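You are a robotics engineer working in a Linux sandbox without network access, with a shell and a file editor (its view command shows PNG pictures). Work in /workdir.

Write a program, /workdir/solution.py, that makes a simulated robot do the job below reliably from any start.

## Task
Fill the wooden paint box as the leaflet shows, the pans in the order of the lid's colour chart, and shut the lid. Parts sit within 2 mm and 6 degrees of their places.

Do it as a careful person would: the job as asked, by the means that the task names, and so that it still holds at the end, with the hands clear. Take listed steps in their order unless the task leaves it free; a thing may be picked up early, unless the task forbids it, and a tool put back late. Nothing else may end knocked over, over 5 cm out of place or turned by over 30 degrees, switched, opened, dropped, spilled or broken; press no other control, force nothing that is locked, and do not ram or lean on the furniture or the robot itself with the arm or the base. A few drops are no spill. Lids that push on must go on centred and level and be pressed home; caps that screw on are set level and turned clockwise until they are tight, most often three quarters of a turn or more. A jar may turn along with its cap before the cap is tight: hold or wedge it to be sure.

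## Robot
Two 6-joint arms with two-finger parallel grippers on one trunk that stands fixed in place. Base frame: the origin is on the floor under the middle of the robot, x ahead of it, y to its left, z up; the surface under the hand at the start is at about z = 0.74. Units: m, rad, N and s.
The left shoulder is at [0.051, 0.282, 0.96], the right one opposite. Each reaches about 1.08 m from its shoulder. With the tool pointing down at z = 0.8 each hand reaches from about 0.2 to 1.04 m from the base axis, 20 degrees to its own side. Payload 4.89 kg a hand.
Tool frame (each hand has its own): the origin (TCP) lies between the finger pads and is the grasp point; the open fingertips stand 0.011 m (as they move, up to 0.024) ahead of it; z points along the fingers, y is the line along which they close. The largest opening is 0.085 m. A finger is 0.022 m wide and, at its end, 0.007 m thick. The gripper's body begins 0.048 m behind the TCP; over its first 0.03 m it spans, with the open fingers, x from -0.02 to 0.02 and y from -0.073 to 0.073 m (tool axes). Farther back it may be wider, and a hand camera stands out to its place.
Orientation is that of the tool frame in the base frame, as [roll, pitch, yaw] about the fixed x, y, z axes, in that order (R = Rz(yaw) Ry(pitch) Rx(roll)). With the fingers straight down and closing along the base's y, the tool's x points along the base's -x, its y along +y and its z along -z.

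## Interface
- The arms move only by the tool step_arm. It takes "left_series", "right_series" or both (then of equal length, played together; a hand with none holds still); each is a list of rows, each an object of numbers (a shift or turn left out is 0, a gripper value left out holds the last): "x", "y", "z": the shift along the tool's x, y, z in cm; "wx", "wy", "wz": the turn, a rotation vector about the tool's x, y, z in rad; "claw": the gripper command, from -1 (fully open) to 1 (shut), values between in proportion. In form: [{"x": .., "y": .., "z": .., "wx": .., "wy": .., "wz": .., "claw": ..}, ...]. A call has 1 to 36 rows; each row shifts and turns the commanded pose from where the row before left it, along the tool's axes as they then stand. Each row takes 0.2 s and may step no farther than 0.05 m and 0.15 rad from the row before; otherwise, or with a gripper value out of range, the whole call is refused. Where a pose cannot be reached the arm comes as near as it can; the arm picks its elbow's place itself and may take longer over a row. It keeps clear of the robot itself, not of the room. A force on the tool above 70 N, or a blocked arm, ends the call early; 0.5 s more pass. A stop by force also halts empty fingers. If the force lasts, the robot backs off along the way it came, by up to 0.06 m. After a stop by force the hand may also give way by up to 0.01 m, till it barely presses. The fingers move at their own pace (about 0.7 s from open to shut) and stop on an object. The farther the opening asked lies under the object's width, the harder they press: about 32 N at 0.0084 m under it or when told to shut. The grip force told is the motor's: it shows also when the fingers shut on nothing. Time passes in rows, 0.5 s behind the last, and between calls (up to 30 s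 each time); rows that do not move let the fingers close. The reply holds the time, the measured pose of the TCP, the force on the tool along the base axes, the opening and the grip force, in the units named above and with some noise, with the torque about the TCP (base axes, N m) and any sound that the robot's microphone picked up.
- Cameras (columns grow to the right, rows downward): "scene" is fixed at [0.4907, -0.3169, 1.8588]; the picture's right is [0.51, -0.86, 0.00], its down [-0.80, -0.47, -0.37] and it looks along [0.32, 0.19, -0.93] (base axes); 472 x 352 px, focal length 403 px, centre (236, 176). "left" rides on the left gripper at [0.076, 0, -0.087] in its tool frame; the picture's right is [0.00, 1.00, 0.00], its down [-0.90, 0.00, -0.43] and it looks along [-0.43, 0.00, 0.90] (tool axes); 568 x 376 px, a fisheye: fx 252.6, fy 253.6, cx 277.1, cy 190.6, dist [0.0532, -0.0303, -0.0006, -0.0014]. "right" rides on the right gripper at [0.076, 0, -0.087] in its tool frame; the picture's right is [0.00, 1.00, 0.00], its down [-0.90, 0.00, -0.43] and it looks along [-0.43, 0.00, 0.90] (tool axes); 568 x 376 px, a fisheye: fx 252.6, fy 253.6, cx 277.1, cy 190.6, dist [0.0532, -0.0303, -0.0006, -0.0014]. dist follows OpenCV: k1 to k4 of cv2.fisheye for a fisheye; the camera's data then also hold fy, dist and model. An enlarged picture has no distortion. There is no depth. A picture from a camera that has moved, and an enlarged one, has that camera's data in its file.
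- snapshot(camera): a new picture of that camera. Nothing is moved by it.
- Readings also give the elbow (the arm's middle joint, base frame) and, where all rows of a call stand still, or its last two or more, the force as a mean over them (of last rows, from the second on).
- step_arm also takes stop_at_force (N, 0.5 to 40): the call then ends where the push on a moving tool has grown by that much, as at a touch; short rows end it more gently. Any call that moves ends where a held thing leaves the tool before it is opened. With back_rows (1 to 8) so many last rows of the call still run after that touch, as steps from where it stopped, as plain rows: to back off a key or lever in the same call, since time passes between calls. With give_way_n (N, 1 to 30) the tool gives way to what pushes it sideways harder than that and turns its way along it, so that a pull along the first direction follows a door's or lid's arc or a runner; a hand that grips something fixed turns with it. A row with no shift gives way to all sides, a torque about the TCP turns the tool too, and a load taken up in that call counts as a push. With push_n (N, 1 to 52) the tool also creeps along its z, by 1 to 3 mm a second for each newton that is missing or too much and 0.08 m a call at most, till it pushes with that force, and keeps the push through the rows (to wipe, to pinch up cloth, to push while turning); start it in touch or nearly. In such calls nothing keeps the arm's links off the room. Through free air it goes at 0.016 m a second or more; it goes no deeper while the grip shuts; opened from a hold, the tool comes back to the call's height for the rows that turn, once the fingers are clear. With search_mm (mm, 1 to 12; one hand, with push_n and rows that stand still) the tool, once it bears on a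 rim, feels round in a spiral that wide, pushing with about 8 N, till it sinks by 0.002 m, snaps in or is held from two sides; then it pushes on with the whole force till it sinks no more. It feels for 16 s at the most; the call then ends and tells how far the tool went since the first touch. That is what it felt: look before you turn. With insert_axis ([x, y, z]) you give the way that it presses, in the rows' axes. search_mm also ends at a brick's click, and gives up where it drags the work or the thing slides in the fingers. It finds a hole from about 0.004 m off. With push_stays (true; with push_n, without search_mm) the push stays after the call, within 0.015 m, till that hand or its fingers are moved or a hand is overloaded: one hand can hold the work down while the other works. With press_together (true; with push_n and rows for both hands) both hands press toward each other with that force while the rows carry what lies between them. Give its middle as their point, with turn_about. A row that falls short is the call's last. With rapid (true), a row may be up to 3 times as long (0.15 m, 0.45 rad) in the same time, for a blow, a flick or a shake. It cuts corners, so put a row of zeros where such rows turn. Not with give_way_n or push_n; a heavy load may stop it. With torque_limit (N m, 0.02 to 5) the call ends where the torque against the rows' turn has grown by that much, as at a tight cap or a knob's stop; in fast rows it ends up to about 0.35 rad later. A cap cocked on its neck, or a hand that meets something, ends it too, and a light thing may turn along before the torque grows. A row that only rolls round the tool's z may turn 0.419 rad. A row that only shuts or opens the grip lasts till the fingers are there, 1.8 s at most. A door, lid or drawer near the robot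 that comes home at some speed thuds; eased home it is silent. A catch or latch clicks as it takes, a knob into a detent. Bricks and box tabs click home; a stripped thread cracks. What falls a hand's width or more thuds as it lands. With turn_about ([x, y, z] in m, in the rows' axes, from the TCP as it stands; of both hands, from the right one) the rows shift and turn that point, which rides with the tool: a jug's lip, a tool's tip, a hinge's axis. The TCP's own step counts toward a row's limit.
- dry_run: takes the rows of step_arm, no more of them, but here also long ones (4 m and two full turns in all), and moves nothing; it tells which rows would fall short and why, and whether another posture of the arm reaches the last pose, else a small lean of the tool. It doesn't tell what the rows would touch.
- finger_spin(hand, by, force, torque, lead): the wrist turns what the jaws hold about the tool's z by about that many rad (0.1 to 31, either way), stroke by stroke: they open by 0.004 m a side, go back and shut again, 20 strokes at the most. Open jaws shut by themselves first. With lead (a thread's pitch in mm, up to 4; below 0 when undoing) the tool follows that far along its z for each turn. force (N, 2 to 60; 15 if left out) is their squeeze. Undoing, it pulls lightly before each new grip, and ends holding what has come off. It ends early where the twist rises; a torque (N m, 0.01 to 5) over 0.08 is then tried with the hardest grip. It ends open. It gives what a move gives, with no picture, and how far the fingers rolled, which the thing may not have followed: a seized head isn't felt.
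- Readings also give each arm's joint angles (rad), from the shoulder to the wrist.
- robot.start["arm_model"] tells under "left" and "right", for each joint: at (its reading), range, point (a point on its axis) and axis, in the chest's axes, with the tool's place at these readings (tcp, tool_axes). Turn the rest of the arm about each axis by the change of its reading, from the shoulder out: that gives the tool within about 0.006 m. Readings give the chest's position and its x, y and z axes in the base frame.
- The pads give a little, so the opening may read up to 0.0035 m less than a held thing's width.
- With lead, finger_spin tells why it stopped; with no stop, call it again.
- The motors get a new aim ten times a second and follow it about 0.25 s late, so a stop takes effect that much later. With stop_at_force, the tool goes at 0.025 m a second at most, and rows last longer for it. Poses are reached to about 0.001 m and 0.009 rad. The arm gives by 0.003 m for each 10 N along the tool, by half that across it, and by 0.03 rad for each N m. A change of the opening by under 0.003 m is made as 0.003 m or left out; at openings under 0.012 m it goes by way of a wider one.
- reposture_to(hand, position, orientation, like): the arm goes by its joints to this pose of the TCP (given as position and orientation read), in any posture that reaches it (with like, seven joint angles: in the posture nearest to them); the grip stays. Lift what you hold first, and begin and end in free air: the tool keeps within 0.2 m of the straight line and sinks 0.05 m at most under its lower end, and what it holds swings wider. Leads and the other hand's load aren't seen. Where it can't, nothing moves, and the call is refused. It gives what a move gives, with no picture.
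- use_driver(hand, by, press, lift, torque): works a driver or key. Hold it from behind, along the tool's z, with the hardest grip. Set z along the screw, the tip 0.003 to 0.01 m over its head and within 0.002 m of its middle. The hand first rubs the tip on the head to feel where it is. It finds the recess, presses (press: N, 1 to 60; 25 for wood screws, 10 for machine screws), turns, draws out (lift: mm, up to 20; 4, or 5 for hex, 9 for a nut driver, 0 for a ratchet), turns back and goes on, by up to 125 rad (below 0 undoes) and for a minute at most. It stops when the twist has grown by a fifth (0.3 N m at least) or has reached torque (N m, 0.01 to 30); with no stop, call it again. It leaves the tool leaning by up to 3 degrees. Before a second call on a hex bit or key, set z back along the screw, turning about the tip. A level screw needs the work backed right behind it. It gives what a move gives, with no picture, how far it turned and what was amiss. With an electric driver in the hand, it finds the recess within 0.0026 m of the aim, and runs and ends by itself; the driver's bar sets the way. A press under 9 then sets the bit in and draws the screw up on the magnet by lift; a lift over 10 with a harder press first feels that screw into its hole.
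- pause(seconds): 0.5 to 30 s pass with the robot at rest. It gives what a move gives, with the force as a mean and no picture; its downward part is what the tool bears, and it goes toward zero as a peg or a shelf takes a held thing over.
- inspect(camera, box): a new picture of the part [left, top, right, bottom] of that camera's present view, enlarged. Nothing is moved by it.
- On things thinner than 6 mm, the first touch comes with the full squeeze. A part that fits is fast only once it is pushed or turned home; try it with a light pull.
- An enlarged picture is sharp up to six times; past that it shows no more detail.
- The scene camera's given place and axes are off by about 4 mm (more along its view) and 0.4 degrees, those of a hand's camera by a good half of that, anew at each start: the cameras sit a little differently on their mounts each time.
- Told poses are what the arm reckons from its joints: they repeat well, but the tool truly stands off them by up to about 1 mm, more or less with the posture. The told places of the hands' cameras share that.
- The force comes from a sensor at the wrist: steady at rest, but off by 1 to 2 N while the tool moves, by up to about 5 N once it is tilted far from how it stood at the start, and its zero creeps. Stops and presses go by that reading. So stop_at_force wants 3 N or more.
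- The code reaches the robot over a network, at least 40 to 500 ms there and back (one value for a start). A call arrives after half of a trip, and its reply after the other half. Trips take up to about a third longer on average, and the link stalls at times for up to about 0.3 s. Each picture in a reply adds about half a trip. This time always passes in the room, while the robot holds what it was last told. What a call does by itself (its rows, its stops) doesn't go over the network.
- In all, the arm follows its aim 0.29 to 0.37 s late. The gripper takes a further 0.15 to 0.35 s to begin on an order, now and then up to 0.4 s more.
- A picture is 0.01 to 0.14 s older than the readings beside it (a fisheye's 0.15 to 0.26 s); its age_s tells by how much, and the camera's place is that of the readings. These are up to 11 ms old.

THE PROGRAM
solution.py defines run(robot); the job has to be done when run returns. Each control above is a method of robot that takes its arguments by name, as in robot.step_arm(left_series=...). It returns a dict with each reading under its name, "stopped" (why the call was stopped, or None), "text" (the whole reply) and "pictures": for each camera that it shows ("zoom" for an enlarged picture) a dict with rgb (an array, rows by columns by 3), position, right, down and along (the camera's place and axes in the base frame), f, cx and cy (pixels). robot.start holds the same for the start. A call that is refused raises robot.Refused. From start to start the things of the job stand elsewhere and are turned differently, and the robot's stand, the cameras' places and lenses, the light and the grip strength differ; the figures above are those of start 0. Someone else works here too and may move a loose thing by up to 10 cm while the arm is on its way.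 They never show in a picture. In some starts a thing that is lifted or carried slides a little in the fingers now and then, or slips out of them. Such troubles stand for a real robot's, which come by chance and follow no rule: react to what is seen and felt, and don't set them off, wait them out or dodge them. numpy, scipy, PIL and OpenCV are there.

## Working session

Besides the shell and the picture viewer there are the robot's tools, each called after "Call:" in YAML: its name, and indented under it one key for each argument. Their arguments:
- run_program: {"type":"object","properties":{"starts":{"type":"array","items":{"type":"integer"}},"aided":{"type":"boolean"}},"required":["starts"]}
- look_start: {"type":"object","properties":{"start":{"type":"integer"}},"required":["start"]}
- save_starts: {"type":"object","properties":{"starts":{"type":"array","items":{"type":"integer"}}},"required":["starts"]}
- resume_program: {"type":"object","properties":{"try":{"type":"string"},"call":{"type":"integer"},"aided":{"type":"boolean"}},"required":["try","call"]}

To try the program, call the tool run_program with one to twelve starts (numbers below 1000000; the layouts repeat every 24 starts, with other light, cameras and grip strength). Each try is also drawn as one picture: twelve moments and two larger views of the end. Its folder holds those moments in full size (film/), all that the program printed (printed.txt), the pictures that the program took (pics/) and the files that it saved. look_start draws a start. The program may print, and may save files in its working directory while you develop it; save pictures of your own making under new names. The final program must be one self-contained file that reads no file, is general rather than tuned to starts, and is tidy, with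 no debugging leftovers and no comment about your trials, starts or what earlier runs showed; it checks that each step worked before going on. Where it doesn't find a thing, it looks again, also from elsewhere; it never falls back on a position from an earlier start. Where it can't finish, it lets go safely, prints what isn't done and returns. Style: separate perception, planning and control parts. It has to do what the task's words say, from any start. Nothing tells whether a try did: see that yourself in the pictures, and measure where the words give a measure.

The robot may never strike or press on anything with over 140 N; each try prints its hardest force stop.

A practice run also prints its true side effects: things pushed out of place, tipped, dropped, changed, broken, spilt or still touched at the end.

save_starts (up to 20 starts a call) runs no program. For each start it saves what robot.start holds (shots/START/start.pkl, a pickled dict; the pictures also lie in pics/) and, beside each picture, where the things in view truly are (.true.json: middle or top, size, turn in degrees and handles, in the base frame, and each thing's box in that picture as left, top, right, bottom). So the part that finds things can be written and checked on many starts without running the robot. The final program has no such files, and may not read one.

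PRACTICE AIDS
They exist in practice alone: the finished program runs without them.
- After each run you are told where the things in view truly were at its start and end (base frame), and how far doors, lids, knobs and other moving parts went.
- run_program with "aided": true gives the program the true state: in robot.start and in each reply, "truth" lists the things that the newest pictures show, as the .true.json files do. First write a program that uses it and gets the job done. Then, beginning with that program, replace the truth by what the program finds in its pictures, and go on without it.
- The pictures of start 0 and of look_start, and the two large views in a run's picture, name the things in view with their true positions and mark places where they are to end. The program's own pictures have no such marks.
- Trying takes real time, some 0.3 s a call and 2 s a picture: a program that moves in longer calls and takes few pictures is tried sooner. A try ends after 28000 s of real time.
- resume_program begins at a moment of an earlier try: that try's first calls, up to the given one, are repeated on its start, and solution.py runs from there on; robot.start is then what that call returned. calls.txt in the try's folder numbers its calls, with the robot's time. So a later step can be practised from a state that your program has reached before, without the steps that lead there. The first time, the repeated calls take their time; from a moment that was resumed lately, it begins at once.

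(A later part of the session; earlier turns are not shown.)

```bash
cd /workdir && cat src/a_common.py src/b_shapes.py src/e_control.py; cat dev/alias_tail.py; cat dev/build.sh
```

```text
"""Fills a wooden paint box as its leaflet shows, and shuts the lid.

The leaflet's steps: the back row of pans, the front row, the wax block and the
water cup, the brush (tip toward the wax block's end), the lid.

Sections: geometry, the shapes of things, perception, planning, control, the job.
Lengths are in metres, angles in radians, and a pose is a 4 x 4 matrix.
"""
import copy
import functools
import heapq
import itertools
from collections import namedtuple
from dataclasses import dataclass, field, replace

import cv2
import numpy as np
from scipy import fft
from scipy.ndimage import gaussian_filter1d
from scipy.optimize import linear_sum_assignment
from scipy.spatial.transform import Rotation

# ----------------------------------------------------------------------------
# Geometry
# ----------------------------------------------------------------------------

MM = 1e-3
DEG = np.pi / 180
X, Y, Z = np.eye(3)


def shift(x=0.0, y=0.0, z=0.0):
    pose = np.eye(4)
    pose[:3, 3] = x, y, z
    return pose


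def turn(vector):
    pose = np.eye(4)
    pose[:3, :3] = cv2.Rodrigues(np.asarray(vector, float))[0]
    return pose


def frame(axes, origin):
    pose = np.eye(4)
    pose[:3, :3], pose[:3, 3] = axes, origin
    return pose


def inverse(pose):
    return frame(pose[:3, :3].T, -pose[:3, :3].T @ pose[:3, 3])


def apply(pose, points):
    return np.asarray(points) @ pose[:3, :3].T + pose[:3, 3]


def place(pose):
    return pose[..., :3, 3]


def heading(pose):
    return np.arctan2(pose[1, 0], pose[0, 0])


def turn_vector(pose):
    return Rotation.from_matrix(pose[:3, :3]).as_rotvec()


def length(vectors):
    return np.linalg.norm(vectors, axis=-1)


def unit(vectors):
    return vectors / (length(vectors)[..., None] + 1e-12)


def wrap(angle, period=2 * np.pi):
    return (angle + period / 2) % period - period / 2


def leans(*degrees):
    """Turns that tip the vertical by each of these angles to eight sides, after the one that doesn't."""
    ways = np.arange(8) * np.pi / 4
    return [0 * Z] + [angle * DEG * np.array([np.cos(way), np.sin(way), 0]) for angle in degrees for way in ways]


class Block(namedtuple("Block", "pose half")):
    """A cuboid: the pose of its middle and its half sizes."""

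    @classmethod
    def spanning(cls, xs, ys, zs):
        ends = np.array([xs, ys, zs], float)
        return cls(shift(*ends.mean(axis=1)), np.abs(ends[:, 1] - ends[:, 0]) / 2)

    def moved(self, pose):
        return Block(pose @ self.pose, self.half)

    def grown(self, margin):
        return Block(self.pose, self.half + margin)

    def corners(self):
        return apply(self.pose, np.array(list(itertools.product((-1, 1), repeat=3))) * self.half)

    def distance(self, points):
        """Distance of points from the surface, below zero inside."""
        beyond = np.abs((points - place(self.pose)) @ self.pose[:3, :3]) - self.half
        return length(np.maximum(beyond, 0)) + np.minimum(beyond.max(axis=-1), 0)

    def hides(self, eye, points):
        """Tells for each point whether the block lies between it and the eye."""
        start = (eye - place(self.pose)) @ self.pose[:3, :3]
        ray = (points - eye) @ self.pose[:3, :3] + 1e-12
        low, high = (-self.half - start) / ray, (self.half - start) / ray
        enter, leave = np.minimum(low, high).max(axis=-1), np.maximum(low, high).min(axis=-1)
        return (enter < leave) & (enter < 1) & (leave > 0)


# ----------------------------------------------------------------------------
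# The shapes of things
# ----------------------------------------------------------------------------

TABLE = 0.74
SIDES = {"left": 1, "right": -1}
DOWN = np.diag([-1.0, 1.0, -1.0, 1.0])
WIDE_OPEN = 0.085

# A part's frame lies at its middle. In its well it has the axes of the box, and
# the fingers hold it across its y. The period is the turn that leaves it the same.
Kind = namedtuple("Kind", "name size well_depth grip_depth period righted", defaults=[None])
PAN = Kind("pan", (26 * MM, 38 * MM, 16 * MM), 7 * MM, 8 * MM, np.pi)
WAX = Kind("wax block", (42 * MM, 24 * MM, 14 * MM), 5 * MM, 8 * MM, np.pi)
CUP = Kind("water cup", (44 * MM, 44 * MM, 22 * MM), 12 * MM, 9 * MM, 0.0)
BRUSH = Kind("brush", (170 * MM, 14 * MM, 14 * MM), 4 * MM, 11 * MM, 2 * np.pi)
KINDS = (PAN, WAX, CUP, BRUSH)


def tipped(kind, *axes):
    """A part that has tipped over counts as a kind of its own, which is righted by turning its x up."""
    return kind._replace(size=tuple(kind.size[axis] for axis in axes), period=np.pi, righted=kind)


def righted_frame(kind):
    """The frame that a tipped part has once it is righted, within the one that it has now."""
    return turn(np.pi / 2 * Y) @ turn(np.pi / 2 * Z * (kind.size[1] != kind.righted.size[1]))


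TIPPED = {PAN: [tipped(PAN, 2, 1, 0), tipped(PAN, 2, 0, 1), tipped(tipped(PAN, 2, 1, 0), 2, 1, 0)],
          WAX: [tipped(WAX, 2, 0, 1), tipped(WAX, 2, 1, 0)], CUP: [], BRUSH: []}

PAINTS = {
    "yellow": (235, 185, 25), "orange": (230, 115, 35), "red": (195, 38, 42),
    "pink": (230, 100, 155), "purple": (100, 48, 145), "blue": (35, 65, 170),
    "teal": (30, 155, 150), "green": (65, 145, 48), "brown": (115, 68, 40),
    "black": (34, 34, 36),
}
PAN_NAMES = [f"{paint} pan" for paint in PAINTS]

# The box's frame lies at the middle of its top face, with y toward the hinge.
BOX = Block.spanning((-0.1175, 0.1175), (-0.085, 0.085), (-0.022, 0))
BOX_TOP = TABLE + 0.022
LID = Block.spanning((-0.1175, 0.1175), (-0.085, 0.085), (0, 0.0165))
LID_OPEN, LID_UPRIGHT, LID_FORWARD, LID_SINKING = 125 * DEG, 82 * DEG, 74 * DEG, 50 * DEG
CHART_DEPTH = 0.0125
PAN_WELLS = [((-92 + 31 * i) * MM, y) for y in (48 * MM, -14 * MM) for i in range(5)]
OTHER_WELLS = {WAX: (83 * MM, -14 * MM), CUP: (83 * MM, 46 * MM), BRUSH: (0.0, -62 * MM)}

# The leaflet's frame lies on the table, at the middle of the sheet's lower edge,
# with x toward its back.
SHEET_WIDTH, SHEET_HEIGHT, SHEET_SLOPE, LEAFLET_DEPTH = 0.42, 0.297, 62 * DEG, 0.2


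def lid_pose(box, angle):
    hinge = BOX.half[1]
    return box @ shift(y=hinge) @ turn(-angle * X) @ shift(y=-hinge)


def box_cover(lid, parts=()):
    """What may hide the top of the box, in its frame."""
    return [LID.moved(lid_pose(np.eye(4), lid))] + [part_block(part.kind, part.seat) for part in parts if part.seated]


def stands_elsewhere(box, before):
    return length(BOX.moved(box).corners() - BOX.moved(before).corners()).max() > 8 * MM


def leaflet_blocks(leaflet):
    across = (-SHEET_WIDTH / 2, SHEET_WIDTH / 2)
    sheet = Block.spanning((0, SHEET_HEIGHT), across, (-0.06, 0)).moved(turn(-SHEET_SLOPE * Y))
    stand = Block.spanning((0.08, LEAFLET_DEPTH), across, (0, 0.14))
    return [sheet.moved(leaflet), stand.moved(leaflet)]


def part_block(kind, pose):
    return Block(pose, np.array(kind.size) / 2)


def nearest_alike(kind, pose, like):
    """Of the poses in which a part looks the same, the one that is turned most like another."""
    angle = heading(inverse(pose) @ like)
    return pose @ turn((angle - wrap(angle, kind.period) if kind.period else angle) * Z)


def lies_flat(kind, pose):
    """Tells whether a part at this pose stands level on the table."""
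    return abs(place(pose)[2] - TABLE - kind.size[2] / 2) < 4 * MM and pose[2, 2] > np.cos(8 * DEG)


def is_level(pose):
    return pose[2, 2] > np.cos(0.5 * DEG)


def settled(kind, pose):
    """The pose set on the table or on the box, if a part stands nearly so at it."""
    drops = place(pose)[2] - kind.size[2] / 2 - np.array([TABLE, BOX_TOP])
    return shift(z=-drops[np.abs(drops) < 3 * MM].sum()) @ pose if is_level(pose) else pose


def tip_reach(width):
    """How far the fingertips stand ahead of the TCP at this opening."""
    return np.sqrt(0.0571 ** 2 - (width / 2 - 0.0055) ** 2) - 0.0325


def hand_blocks(width):
    """The gripper at this opening, in the tool's frame; the last block is its camera."""
    def span(*ends):
        return Block.spanning(*np.array(ends) * MM)

    def link(start, end, half_width):
        start, end = np.r_[0, start] * MM, np.r_[0, end] * MM
        along = unit(end - start)
        axes = np.column_stack([X, along, np.cross(X, along)])
        half = np.array([half_width * MM, length(end - start) / 2 + 4 * MM, 6.5 * MM])
        return Block(frame(axes, (start + end) / 2), half)

    gap, tip = width / 2 / MM, tip_reach(width) / MM
    knuckle_y, knuckle_z = min(56 + 0.3 * gap, 65), -63 - 0.5 * gap
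    blocks = []
    for s in (-1, 1):
        blocks += [
            span((-7.5, 7.5), (s * gap, s * (gap + 6.5)), (tip - 4, tip)),
            span((-11, 11), (s * gap, s * (gap + 6.5)), (tip - 37.5, tip - 3.5)),
            span((-7.5, 7.5), (s * (gap + 6.5), s * (gap + 13)), (tip - 37.5, tip - 6)),
            link((s * (gap + 6), tip - 44), (s * (gap + 25), tip - 50), 15),
            link((s * (gap + 25), tip - 50), (s * knuckle_y, knuckle_z), 14),
            link((s * (gap + 7), tip - 44), (s * 13, -78), 19.5),
        ]
    body = span((-35, 35), (-15, 15), (-150, -101))
    return blocks + [body.moved(turn(Z * angle * DEG)) for angle in (0, 45, 90, 135)] + [
        span((-15, 15), (-20, 20), (-70, -48)),
        span((-15, 15), (-41, 41), (-101, -70)),
        span((-55, -30), (-20, 20), (-120, -82)),
        Block(shift(0.081, 0, -0.099) @ turn(-25.5 * DEG * Y), np.full(3, 0.017)),
    ]


@dataclass(eq=False)
class Part:
    """seat: its pose in the box's frame; misses: the arms and tool poses with which taking it has failed."""
    name: str
    kind: Kind
    seat: np.ndarray
    last_seen: np.ndarray
    pose: np.ndarray = None
    seated: bool = False
    misses: list = field(default_factory=list)

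    def ways_to_lie(self):
        """Its kind when it stands upright, and those when it has tipped over."""
        upright = next(kind for kind in KINDS if kind.name == self.kind.name)
        return [upright] + TIPPED[upright]

    def sits(self, pose, tolerance):
        """Tells whether a pose in the box's frame, if there is one, is as good as the part's seat."""
        if pose is None or self.kind.righted:
            return False
        off = inverse(self.seat) @ nearest_alike(self.kind, pose, self.seat)
        return length(place(off) / [1, 1, 1.5]) < tolerance and length(turn_vector(off)) < 5 * DEG


@dataclass
class World:
    """What is known of the room. A loose part that has not been found has no pose."""
    front: float
    back: float
    right: float
    leaflet: np.ndarray
    box: np.ndarray
    lid: float = LID_OPEN
    parts: list = field(default_factory=list)
    taken_spots: list = field(default_factory=list)

    def lid_block(self):
        return LID.moved(lid_pose(self.box, self.lid))

    def tall_blocks(self):
        return [self.lid_block()] + leaflet_blocks(self.leaflet)

    def part_blocks(self, without=None):
        return [part_block(part.kind, self.box @ part.seat if part.seated else part.pose)
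                for part in self.parts
                if (without is None or part.name != without.name) and (part.seated or part.pose is not None)]

    def blockers(self):
        """What may hide a part that lies on the table."""
        return self.tall_blocks() + [BOX.moved(shift(z=MM) @ self.box)]

    def note(self, sightings):
        """Takes over where the loose parts show, unless a sighting is likely a mistake.

        A part is never moved far from where it is known to be, and a pan on its face looks like the wax block.
        """
        loose = {part.name: part for part in self.parts if not part.seated}
        for sighting in sightings:
            part, spot = loose.get(sighting.name), place(sighting.pose)
            if part is None or part.pose is not None and (part.kind is WAX or length(place(part.pose) - spot) > 0.11):
                continue
            for other in loose.values():
                if other.pose is not None and length(place(other.pose) - spot) < 0.015:
                    other.pose = None
            part.kind, part.pose, part.last_seen = sighting.kind, sighting.pose, spot

# ----------------------------------------------------------------------------
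# Control
# ----------------------------------------------------------------------------

class Setback(Exception):
    """A step didn't work out; it may be tried again."""


class Defeat(Exception):
    """The job can't be finished."""


class Arm:
    """One arm with its gripper and its camera."""

    CLOSE_UP, FINGERS = [170, 80, 390, 300], [140, 110, 420, 340]
    BOTH_ENDS = [180, 0, 380, 200], [180, 160, 380, 360]
    MOST_ROWS, MOST_SHIFT, MOST_TURN = 36, 0.045, 0.145

    def __init__(self, robot, side):
        self.robot, self.side = robot, side
        model, picture = robot.start["arm_model"][side], robot.start["pictures"][side]
        axes = Rotation.from_matrix(np.transpose(model["tool_axes"])).as_matrix()
        tool = frame(axes, robot.start[f"{side}_position"])
        self.mount = self.told_mount = inverse(tool) @ camera_pose(picture)
        self.balance = white_balance(picture)
        self.read(robot.start)
        self.path = self.tool[None]

    def read(self, reply):
        axes = Rotation.from_euler("xyz", reply[f"{self.side}_orientation"]).as_matrix()
        self.tool = frame(axes, reply[f"{self.side}_position"])
        self.width = reply[f"{self.side}_width"]
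        self.force = np.array(reply[f"{self.side}_contact_force"])

    def play(self, rows, **options):
        """Plays rows; tells why they were stopped, or None."""
        for first in range(0, len(rows), self.MOST_ROWS):
            try:
                reply = self.robot.step_arm(**{f"{self.side}_series": rows[first:first + self.MOST_ROWS]}, **options)
            except self.robot.Refused as refusal:
                raise Setback(f"a move was refused: {refusal}") from refusal
            self.read(reply)
            if "left the tool" in (reply["stopped"] or ""):
                raise Setback("a part slipped out of the fingers")
            if reply["stopped"]:
                return reply["stopped"]
        return None

    @staticmethod
    def claw(width):
        return {} if width is None else {"claw": float(np.clip(1 - 2 * width / WIDE_OPEN, -1, 1))}

    def rows(self, tools, widths, most_shift):
        """The rows that lead through the poses and then let the arm come to rest."""
        rows = []
        for start, end, width in zip([self.tool, *tools], tools, itertools.chain(widths, itertools.repeat(None))):
            way = inverse(start) @ end
            count = int(max(length(place(way)) / most_shift, length(turn_vector(way)) / self.MOST_TURN)) + 1
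            rotation = turn_vector(way) / count
            for i in range(count):
                step = np.r_[100 * apply(turn(-i * rotation), place(way) / count), rotation]
                rows.append(dict(zip(("x", "y", "z", "wx", "wy", "wz"), step.tolist()), **self.claw(width)))
        return rows + [{"x": 0.0}] * 2

    def move(self, tools, widths=(), most_shift=MOST_SHIFT):
        """Moves through free air."""
        self.path = np.array([self.tool, *tools])
        stopped = self.play(self.rows(tools, widths, most_shift))
        if stopped:
            raise Setback(f"the {self.side} arm was stopped: {stopped}")

    def feel(self, tools, force, widths=(), most_shift=5 * MM):
        """Moves slowly until it meets this force; tells whether it did."""
        self.path = np.array([self.tool, *tools])
        return bool(self.play(self.rows(tools, widths, most_shift), stop_at_force=force))

    def wiggle_down(self):
        """Feels round for the hole on whose rim the held part bears, and pushes it in."""
        self.play([{"x": 0.0}] * 3, push_n=10, search_mm=3, insert_axis=(-self.tool[2, :3]).tolist())

    def shortly_before(self):
        """Where the tool was when what stopped it happened: the arm runs on for about two rows."""
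        nearest = np.abs(self.path - self.tool).sum(axis=(1, 2)).argmin()
        return place(self.path[max(nearest - 2, 0)])

    def grip(self, width):
        self.play([self.claw(width)])

    def look(self, box=None):
        if box is None:
            picture = self.robot.snapshot(camera=self.side)["pictures"][self.side]
        else:
            picture = self.robot.inspect(camera=self.side, box=box)["pictures"]["zoom"]
        self.tool = frame((camera_pose(picture) @ inverse(self.told_mount))[:3, :3], place(self.tool))
        hand = [block.grown(0.7 * MM).moved(self.tool) for block in hand_blocks(self.width)[:-1]]
        return View(picture, self.tool @ self.mount, self.balance, self.tool, hand)

    def look_at(self, kind):
        """Enlarged views that take in a part of this kind at the fingertips."""
        return [self.look(box) for box in (self.BOTH_ENDS if kind is BRUSH else [self.CLOSE_UP])]

    def calibrate(self):
        """Finds how the camera sits on its mount, unless that is known by now."""
        if self.mount is self.told_mount:
            mount = calibrated_mount(self.look(self.FINGERS), self.width)
            self.mount = self.mount if mount is None else mount


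class Overhead:
    """The fixed camera above the table."""

    def __init__(self, robot):
        picture = robot.start["pictures"]["scene"]
        self.robot, self.balance = robot, white_balance(picture)
        self.whole = View(picture, camera_pose(picture), self.balance)

    def look_at(self, points):
        """An enlarged view of these points; the whole view if they lie outside of it."""
        pixels = np.clip(self.whole.project(points), 0, self.whole.size).astype(int)
        box = np.r_[pixels.min(axis=0), pixels.max(axis=0)].tolist()
        try:
            picture = self.robot.inspect(camera="scene", box=box)["pictures"]["zoom"]
        except self.robot.Refused:
            picture = self.robot.snapshot(camera="scene")["pictures"]["scene"]
        return View(picture, camera_pose(picture), self.balance)


class Rig:
    """Both arms; one works while the other is parked."""

    def __init__(self, robot):
        self.arms = {side: Arm(robot, side) for side in SIDES}
        self.arm = self.arms["left"]

    def tools(self):
        return {side: arm.tool for side, arm in self.arms.items()}

    def glide(self, side, goal):
        """Moves an arm straight to a pose, high above everything."""
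        self.arm = self.arms[side]
        self.arm.move(between(stance(side, self.arm.tool), stance(side, goal), 0.04, 0.14), [WIDE_OPEN])

    def go(self, world, side, goal, width, load=None):
        """Moves an arm to a pose by a clear way; empty fingers open or shut to the width meanwhile."""
        if side != self.arm.side:
            self.park(world)
            self.arm = self.arms[side]
        route = Space(world, side).route(self.arm.tool, goal, width, load)
        if route is None:
            raise Setback(f"the {side} arm has no clear way")
        self.arm.move(route, [] if load else [width])
        return self.arm

    def go_to_any(self, world, choices, width):
        """Moves an arm to the first of the choices that it has a way to; None if there is none."""
        for side, tool in itertools.islice(choices, 5):
            if Space(world, side).route(self.arms[side].tool, tool, width) is not None:
                return self.go(world, side, tool, width)
        return None

    def come_free(self, world):
        """Draws the hand back while it has no room, as when the lid has been moved up to it."""
        for _ in range(4):
            _, _, tall = Space(world, self.arm.side).gaps(self.arm.tool[None], self.arm.width)
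            if tall[0] > 0 or self.arm.feel([self.arm.tool @ shift(z=-0.05)], 5):
                return

    def park(self, world):
        if length(place(self.arm.tool) - place(parked(self.arm.side))) > 0.02:
            self.go(world, self.arm.side, parked(self.arm.side), self.arm.width)

# ---- makes the program believe that the box stood a whole well's pitch away ----
_RNG = np.random.default_rng()
_ALIAS = {int(i) for i in _RNG.permutation(9)[:2]}
_seat = Job.seat
def _seat_alias(job, part, seat):
    W = job.world; i = W.parts.index(part)
    if i in _ALIAS:
        _ALIAS.remove(i)
        ds = [np.subtract(w, PAN_WELLS[i]) for w in PAN_WELLS[i + 1:]]
        ds = [d for d in ds if length(d) < 0.07]
        d = shift(*ds[_RNG.integers(len(ds))])
        print("fake", part.name, _six(d))
        move = W.box @ d @ inverse(W.box)
        W.box = move @ W.box
    return _seat(job, part, seat)
Job.seat = _seat_alias
#!/bin/bash
cd /workdir
python3 - "$1" "$2" <<'P'
import glob,sys
s="\n\n\n".join(open(f).read().strip("\n") for f in sorted(glob.glob('src/*.py')))+"\n"
if sys.argv[1] in('debug','drop','special'): s+=open('dev/debug_tail.py').read()
if sys.argv[1]=='drop': s+=f"DROP_RATE={sys.argv[2]}\n"+open('dev/drop_tail.py').read()
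if sys.argv[1]=='special': s+=open('dev/special_tail.py').read()
open('solution.py','w').write(s); compile(s,'solution.py','exec'); print(s.count("\n"),'lines')
P
```

```bash
cd /workdir && sed -n 1,400p src/c_perception.py
```

```text
# ----------------------------------------------------------------------------
# Perception
# ----------------------------------------------------------------------------

class View:
    """A picture together with the camera that took it."""

    def __init__(self, picture, pose, balance, tool=None, hand=()):
        self.pose, self.eye, self.tool, self.hand = pose, place(pose), tool, list(hand)
        self.focal = np.array([picture["f"], picture.get("fy", picture["f"])])
        self.centre = np.array([picture["cx"], picture["cy"]])
        self.fisheye = picture["dist"] if picture.get("model") == "fisheye" else None
        self.rgb = (picture["rgb"] * balance).astype(np.float32)
        self.size = np.array(self.rgb.shape[1::-1])
        most, least = self.rgb.max(axis=2), self.rgb.min(axis=2)
        red, blue = self.rgb[..., 0], self.rgb[..., 2]
        self.channels = {"light": most, "white": 2 * least - most, "warm": 60 * (red - blue) / (red + blue + 10)}

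    def without_hand(self):
        """The same view, for things that lie against the fingers and aren't hidden by them."""
        view = copy.copy(self)
        view.hand = []
        return view

    def project(self, points):
        local = (points - self.eye) @ self.pose[:3, :3]
        radius = length(local[..., :2]) + 1e-12
        angle = np.minimum(np.arctan2(radius, local[..., 2]), 1.5)
        if self.fisheye is None:
            spread = np.tan(angle)
        else:
            spread = angle * np.polyval([*self.fisheye[::-1], 1], angle ** 2)
        return self.centre + self.focal * local[..., :2] * (spread / radius)[..., None]

    def frames(self, points):
        """Tells for each point whether it lies within the picture."""
        pixels = self.project(points)
        inside = ((pixels > 2) & (pixels < self.size - 3)).all(axis=-1)
        return inside if self.fisheye is None else inside & (length((pixels - self.centre) / self.focal) < 1.08)

    def sees(self, points, blockers=()):
        """Tells for each point whether it lies within the picture and isn't hidden."""
        seen = self.frames(points)
        for block in [*self.hand, *blockers]:
            seen[seen] = ~block.hides(self.eye, points[seen])
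        return seen

    def sample(self, image, points):
        pixels = self.project(points).astype(np.float32)
        return cv2.remap(image, pixels[..., 0], pixels[..., 1], cv2.INTER_LINEAR,
                         borderMode=cv2.BORDER_REPLICATE)

    def colour(self, points):
        return np.median(self.sample(self.rgb, points[None])[0], axis=0)

    def pixel_size(self, points):
        return length(points - self.eye) / self.focal[0]


def camera_pose(picture):
    axes = np.column_stack([picture["right"], picture["down"], picture["along"]])
    return frame(Rotation.from_matrix(axes).as_matrix(), picture["position"])


def white_balance(picture):
    """Gains that make the grey of the table and the walls neutral."""
    rgb = picture["rgb"].reshape(-1, 3).astype(float)
    grey = np.median(rgb[(rgb.min(axis=1) > 0.65 * rgb.max(axis=1)) & (rgb.min(axis=1) > 50)], axis=0)
    return grey.mean() / grey


# --- Outlines: the edges that a thing shows to an eye, in the thing's frame ---

# Points on edges, the edges' directions and the side that is darker in the channel.
# The form is "step", "either" (a step one way or the other) or "ridge" (a bright line).
Edges = namedtuple("Edges", "points along darker channel form")


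def edges(pieces, channel, form="step"):
    return Edges(*(np.concatenate(column) for column in zip(*pieces)), channel, form)


def line(start, end, darker, spacing=1.5 * MM):
    start, end = np.array(start, float), np.array(end, float)
    count = max(2, round(length(end - start) / spacing))
    points = start + np.outer((np.arange(count) + 0.5) / count, end - start)
    return points, np.tile(unit(end - start), (count, 1)), np.tile(darker, (count, 1))


def rectangle_sides(half_x, half_y, corner=2.5 * MM):
    """Start, end and outward direction of each side, short of the corners."""
    for s in (-1, 1):
        yield np.array([s * half_x, corner - half_y, 0]), np.array([s * half_x, half_y - corner, 0]), s * X
        yield np.array([corner - half_x, s * half_y, 0]), np.array([half_x - corner, s * half_y, 0]), s * Y


def circle(centre, radius, count=48):
    angles = np.arange(count) * 2 * np.pi / count
    outward = np.column_stack([np.cos(angles), np.sin(angles), 0 * angles])
    return centre + radius * outward, np.cross(Z, outward), -outward


def placed(outline, pose):
    """The outline of a thing that stands at this pose within another."""
    axes = pose[:3, :3].T
    return lambda eye: [group._replace(points=apply(pose, group.points), along=group.along @ axes,
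                                       darker=group.darker @ axes) for group in outline(apply(inverse(pose), eye))]


def box_outline(eye):
    mouths = [(well, 14.8 * MM, 20.8 * MM) for well in PAN_WELLS]
    mouths += [(OTHER_WELLS[WAX], 22.9 * MM, 13.9 * MM), (OTHER_WELLS[BRUSH], 88.5 * MM, 9.3 * MM)]
    pieces = [line(a + [*well, 0], b + [*well, 0], -out, 4 * MM)
              for well, half_x, half_y in mouths for a, b, out in rectangle_sides(half_x, half_y)]
    pieces += [line(a, b, out, 3 * MM) for a, b, out in rectangle_sides(*BOX.half[:2]) if out[1] <= 0]
    pieces.append(circle([*OTHER_WELLS[CUP], 0], 23.8 * MM, 36))
    return [edges(pieces, "light")]


def lid_outline(eye):
    """In a frame on the hinge: the edges along which the lid stands out from what is behind it."""
    lid, pieces = LID.moved(shift(y=-LID.half[1])), []
    for face, other in ((-Y, Z), (-Y, -Z), (X, Z), (X, -Z), (-X, Z), (-X, -Z)):
        middle = place(lid.pose) + (face + other) * lid.half
        if ((eye - middle) @ face) * ((eye - middle) @ other) < 0:
            half = np.cross(face, other) * (lid.half - 5 * MM)
            pieces.append(line(middle - half, middle + half, -unit(face + other), 4 * MM))
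    return [edges(pieces, "white")]


def foot_edges(kind, eye, rounding):
    """The lower edges of those upright faces of a part that the eye sees well."""
    half = np.array(kind.size) / 2
    return [rounded_edge(a - half[2] * Z, b - half[2] * Z, out, -Z, rounding, eye)
            for a, b, out in rectangle_sides(*half[:2]) if unit(eye - a) @ out > 0.15]


def rounded_edge(start, end, face, other_face, radius, eye):
    """The line along which a rounded edge between two faces bounds the thing for the eye."""
    grazed = unit(np.cross(end - start, eye - start))
    grazed *= np.sign(grazed @ (face + other_face))
    inset = radius * (grazed - face - other_face)
    return line(start + inset, end + inset, grazed)


def pan_outline(eye):
    half_x, half_y, top = np.array(PAN.size) / 2
    paint = [line(a + top * Z, b + top * Z, -out)
             for a, b, out in rectangle_sides(half_x - 1.35 * MM, half_y - 1.35 * MM, 1.5 * MM)]
    rim = [line(a + top * Z, b + top * Z, out) for a, b, out in rectangle_sides(half_x, half_y) if (eye - a) @ out < 0]
    return [edges(paint, "white"), edges(rim + foot_edges(PAN, eye, 0.5 * MM), "white")]


def wax_outline(eye):
    half_x, half_y, top = np.array(WAX.size) / 2
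    rounding = 1.8 * MM
    upper = [rounded_edge(a + top * Z, b + top * Z, out, Z, rounding, eye)
             for a, b, out in rectangle_sides(half_x, half_y) if unit(eye - a) @ out <= 0.15]
    return [edges(upper + foot_edges(WAX, eye, rounding), "white")]


def cup_outline(eye):
    radius, _, top = np.array(CUP.size) / 2
    points, along, inward = circle((1.2 * MM - top) * Z, radius - MM)
    at_rim = points + (eye - points) * (top - points[:, 2:]) / (eye[2] - points[:, 2:])
    shown = length(at_rim[:, :2]) < radius - 3 * MM
    return [edges([circle(top * Z, radius - 0.5 * MM, 72)], "light", "ridge"),
            edges([(points[shown], along[shown], -inward[shown])], "light", "either")]


def brush_outline(eye):
    across = unit(np.cross(eye, X))
    up = np.cross(X, across)

    def sides(profile, spacing):
        return [line((x0 * X + s * r0 * across) * MM, (x1 * X + s * r1 * across) * MM, -s * across, spacing)
                for (x0, r0), (x1, r1) in zip(profile, profile[1:]) for s in (-1, 1)]

    def band(x, radius, darker):
        middle = (x * X + radius * up) * MM
        return line(middle - 2 * MM * across, middle + 2 * MM * across, darker, 0.4 * MM)

    handle = sides([(-78, 7), (22, 7)], 5 * MM)
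    hair = sides([(60, 4.65), (66, 4.95), (72, 4.35), (78, 2.85), (82, 1.45)], 1.5 * MM)
    ferrule = [band(34, 5, -X), band(58, 4.2, X)]
    butt = band(-85, 5 if eye[0] > -0.085 else -5, X)
    return [edges(handle, "light"), edges(hair + ferrule, "white"), edges([butt], "light")]


def face_outline(kind, eye):
    """The white face that a tipped part turns up."""
    half_x, half_y, top = np.array(kind.size) / 2 - 0.4 * MM
    return [edges([line(a + top * Z, b + top * Z, out) for a, b, out in rectangle_sides(half_x, half_y)], "white")]


def finger_outline(width):
    tip, pieces = tip_reach(width), []
    for s in (-1, 1):
        y = s * (width / 2 - 0.1 * MM)
        pieces += [line([-5 * MM, y, tip], [5 * MM, y, tip], -Z, 0.5 * MM),
                   line([-0.011, y, tip - 0.006], [-0.011, y, tip - 0.03], X, MM),
                   line([0.0101, y + s * MM, tip - 0.0021], [0.0101, y + s * 5 * MM, tip - 0.0021], -Z, 0.3 * MM)]
    return [edges(pieces, "light")]


def leaflet_outline(eye):
    sheet = turn(-SHEET_SLOPE * Y) @ shift(SHEET_HEIGHT / 2)
    return [edges([line(apply(sheet, a), apply(sheet, b), sheet[:3, :3] @ out, 8 * MM)
                   for a, b, out in rectangle_sides(SHEET_HEIGHT / 2, SHEET_WIDTH / 2)], "light")]


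OUTLINES = {PAN: pan_outline, WAX: wax_outline, CUP: cup_outline, BRUSH: brush_outline}
OUTLINES.update({kind: functools.partial(face_outline, kind) for kinds in TIPPED.values() for kind in kinds})


def upper_outline(kind):
    """What shows of a part's outline in a well too, which hides its foot and is as dark as the brush."""
    def outline(eye):
        groups = OUTLINES[kind](eye)
        if kind is BRUSH:
            return [groups[0]._replace(channel="warm"), *groups[1:]]
        return [Edges(*(column[(group.points[:, 2] > 0) | (kind is CUP)] for column in group[:3]), *group[3:])
                for group in groups]
    return outline


# --- Fitting an outline to a picture ---

# support: the share of the visible outline that lies on edges; shown: the share that is visible.
Fit = namedtuple("Fit", "pose support shown")


def find_edges(view, pose, group, reach, blockers):
    """For each visible point: the point, the way across its edge, and how far off the picture's edge is."""
    points = apply(pose, group.points)
    seen = view.sees(points, blockers)
    if not seen.any():
        return np.empty((0, 3)), np.empty((0, 3)), np.empty(0)
    points, axes = points[seen], pose[:3, :3]
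    across = unit(np.cross(group.along[seen] @ axes.T, points - view.eye))
    across *= np.sign((across * (group.darker[seen] @ axes.T)).sum(axis=1))[:, None]
    step = np.median(view.pixel_size(points)) / 2
    reach = max(reach, 3 * step)
    count = int(reach / step) + 4
    offsets = np.arange(-count, count + 1) * step
    probes = points[:, None] + offsets[:, None] * across[:, None]
    profile = view.sample(view.channels[group.channel], probes)
    if group.form == "ridge":
        sigma = max(1.5, 0.35 * MM / step)
        strength = -gaussian_filter1d(profile, sigma, axis=1, order=2, mode="nearest") * sigma ** 2
    else:
        strength = -gaussian_filter1d(profile, 1.5, axis=1, order=1, mode="nearest")
    if group.form == "either":
        strength = np.abs(strength)
    strength /= view.sample(view.channels["light"], probes).mean(axis=1, keepdims=True) + 20
    before, here, after = strength[:, :-2], strength[:, 1:-1], strength[:, 2:]
    peaks = np.where((here >= before) & (here > after) & (here > 0.012), here, 0)
    best = (np.arange(len(points)),
            (np.sqrt(peaks) * np.exp(-0.5 * (offsets[1:-1] / reach) ** 2)).argmax(axis=1))
    bend = np.minimum(before[best] - 2 * here[best] + after[best], -1e-9)
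    found = offsets[1:-1][best[1]] + step * (before[best] - after[best]) / (2 * bend)
    return group.points[seen], across @ axes, np.where(peaks[best] > 0, found, np.nan)


def fit(views, outline, guess, slack, reach, blockers=()):
    """Moves an outline from the guess onto the pictures' edges, which are within reach of it.

    slack is how far the guess may be off: along, then about, each of the thing's axes.
    """
    stiffness = 1 / (np.array(slack) + 1e-6) ** 2
    pixel = max(view.pixel_size(place(guess)) for view in views)
    tolerance = max(0.45 * MM, 1.4 * pixel)
    moved, pose = np.zeros(6), guess
    for span in (*np.geomspace(reach, 1.5 * tolerance, 4), 1.5 * tolerance):
        groups = [(view, group) for view in views for group in outline(apply(inverse(pose), view.eye))]
        found = [find_edges(view, pose, group, span, blockers) for view, group in groups]
        points, across, offsets = (np.concatenate(column) for column in zip(*found))
        valid = np.isfinite(offsets)
        if valid.sum() < 8:
            return Fit(guess, 0.0, 0.0)
        slopes = np.hstack([across, np.cross(points, across)])[valid]
        change = np.zeros(6)
        for scale in np.geomspace(2 * span, max(span / 3, tolerance), 6):
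            errors = offsets[valid] - slopes @ change
            weighted = slopes.T / (tolerance * (1 + (errors / scale) ** 2)) ** 2
            change = np.linalg.solve(weighted @ slopes + np.diag(stiffness),
                                     weighted @ offsets[valid] - stiffness * moved)
        moved += change
        pose = pose @ shift(*change[:3]) @ turn(change[3:])
    return Fit(pose, (np.abs(errors) < tolerance).sum() / len(points),
               len(points) / sum(len(group.points) for _, group in groups))


def fit_raised(views, kind, guess, slack, reach, blockers):
    """Fits a part that may lie in a well or on other things. The brush may also reach out over the table."""
    outlines = [upper_outline(kind)] + [brush_outline] * (kind is BRUSH)
    return max((fit(views, outline, guess, slack, reach, blockers) for outline in outlines),
               key=lambda found: found.support)


def level_slack(distance, angle):
    return distance, distance, 0, 0, 0, angle


def free_slack(distance, angle):
    return (distance,) * 3 + (angle,) * 3


# --- Searching a plane for an outline ---

class Plan:
    """A picture redrawn on a square of a plane, as if seen from straight above that."""

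    def __init__(self, view, plane, radius, cell, blockers=()):
        self.plane, self.cell = plane, cell
        count = cv2.getOptimalDFTSize(int(2 * radius / cell))
        steps = (np.arange(count) - count / 2) * cell
        self.points = apply(plane, steps[:, None, None] * X + steps[None, :, None] * Y)
        coarse = view.sees(self.points[1::3, 1::3], blockers).astype(np.float32)
        self.seen = cv2.resize(coarse, (count, count)) > 0.9
        blur = 0.4 * cell / view.pixel_size(place(plane)) + 0.01
        stack = cv2.GaussianBlur(np.dstack(list(view.channels.values())), (0, 0), blur)
        self.channels = dict(zip(view.channels, cv2.split(view.sample(stack, self.points))))

    def directions(self, channel, signed):
        """The way to the darker side at each cell as a complex number, near 1 long on an edge."""
        smooth = cv2.GaussianBlur(self.channels[channel], (0, 0), 0.7)
        along_x, along_y = np.gradient(smooth)
        slope = -(along_x + 1j * along_y)
        faint = 0.025 * (cv2.blur(self.channels["light"], (15, 15)) + 20)
        ways = slope / np.hypot(np.abs(slope), faint) * self.seen
        return ways if signed else ways * slope / (np.abs(slope) + 1e-6)

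    def scores(self, group, angles):
        """For each angle, how many of the edges' points match around each cell."""
        signed = group.form == "step"
        spectrum = fft.fft2(self.directions(group.channel, signed).astype(np.complex64))
        spots, ways = (column[:, 0] + 1j * column[:, 1] for column in (group.points / self.cell, group.darker))
        for spin in np.exp(1j * angles):
            stencil, cells = np.zeros(self.seen.shape, np.complex64), np.round(spots * spin)
            np.add.at(stencil, (cells.real.astype(int), cells.imag.astype(int)), (ways * spin) ** (1 if signed else 2))
            yield fft.ifft2(spectrum * fft.fft2(stencil).conj()).real

    def matches(self, groups, period, least, most):
        """The scores and poses of the edges' best matches on the plane, at most so many."""
        radii = length(np.vstack([group.points[:, :2] for group in groups])) / self.cell
        angles = np.linspace(0, period, max(1, round(period * radii.max() / 2.5)), endpoint=False)
        best, best_angle = np.zeros((2, *self.seen.shape), np.float32)
        for angle, *scores in zip(angles, *(self.scores(group, angles) for group in groups)):
            score = sum(scores) / len(radii)
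            best_angle[score > best] = angle
            best = np.maximum(best, score)
        rows, columns = np.nonzero((best >= cv2.dilate(best, np.ones((9, 9)))) & (best > least))
        cells = sorted(zip(rows, columns), key=lambda cell: -best[cell])[:most]
        return [(best[cell], frame(self.plane[:3, :3], self.points[cell]) @ turn(best_angle[cell] * Z))
                for cell in cells]


def patch(half_x, half_y, z=0.0):
    return np.array([(x, y, z) for x in np.linspace(-half_x, half_x, 5) for y in np.linspace(-half_y, half_y, 5)])


def footprint(view, height):
    """The level plane at this height, centred where the view shows the most of it."""
    aside = (view.size / 2 - view.centre) / view.focal if view.tool is None else (0, -0.4)
    ahead = view.pose[:3, :3] @ unit(np.r_[aside, 1])
    x, y, _ = view.eye + ahead * (height - view.eye[2]) / min(ahead[2], -0.3)
    return shift(x, y, height)


# --- The room and the box ---

def calibrated_mount(view, width):
    """The camera's true pose in the tool's frame, from where the fingertips show; None if they don't."""
    slack = free_slack(4 * MM, 0.1 * DEG)
    found = fit([view.without_hand()], lambda eye: finger_outline(width), view.tool, slack, 7 * MM)
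    return inverse(found.pose) @ view.pose if found.support > 0.75 else None


def table_edge(views, normal, candidates, stretch):
    """Of the candidate positions along the normal, that of the straight border of the table."""
    points = TABLE * Z + candidates[:, None, None] * normal + np.linspace(*stretch, 40)[:, None] * (X + Y - normal)
    total, count = np.zeros(len(candidates)), np.full(len(candidates), 15.0)
    for view in views:
        before, after = (view.sample(view.channels["white"], points + s * 0.008 * normal) for s in (-1, 1))
        seen = view.sees(points)
        total += (np.tanh((after - before) / 12) * seen).sum(axis=1)
        count += seen.sum(axis=1)
    return candidates[np.abs(total / count).argmax()]


def table_borders(views):
    """The x of the table's front edge and of the wall behind it, and the y of the wall to its right."""
    return (table_edge(views, X, np.arange(0.3, 0.6, 0.004), (-0.4, 0.4)),
            table_edge(views, X, np.arange(1.1, 1.4, 0.004), (0.0, 0.5)),
            table_edge(views, Y, np.arange(-1.0, -0.6, 0.004), (0.5, 0.9)))


def find_leaflet(views):
```

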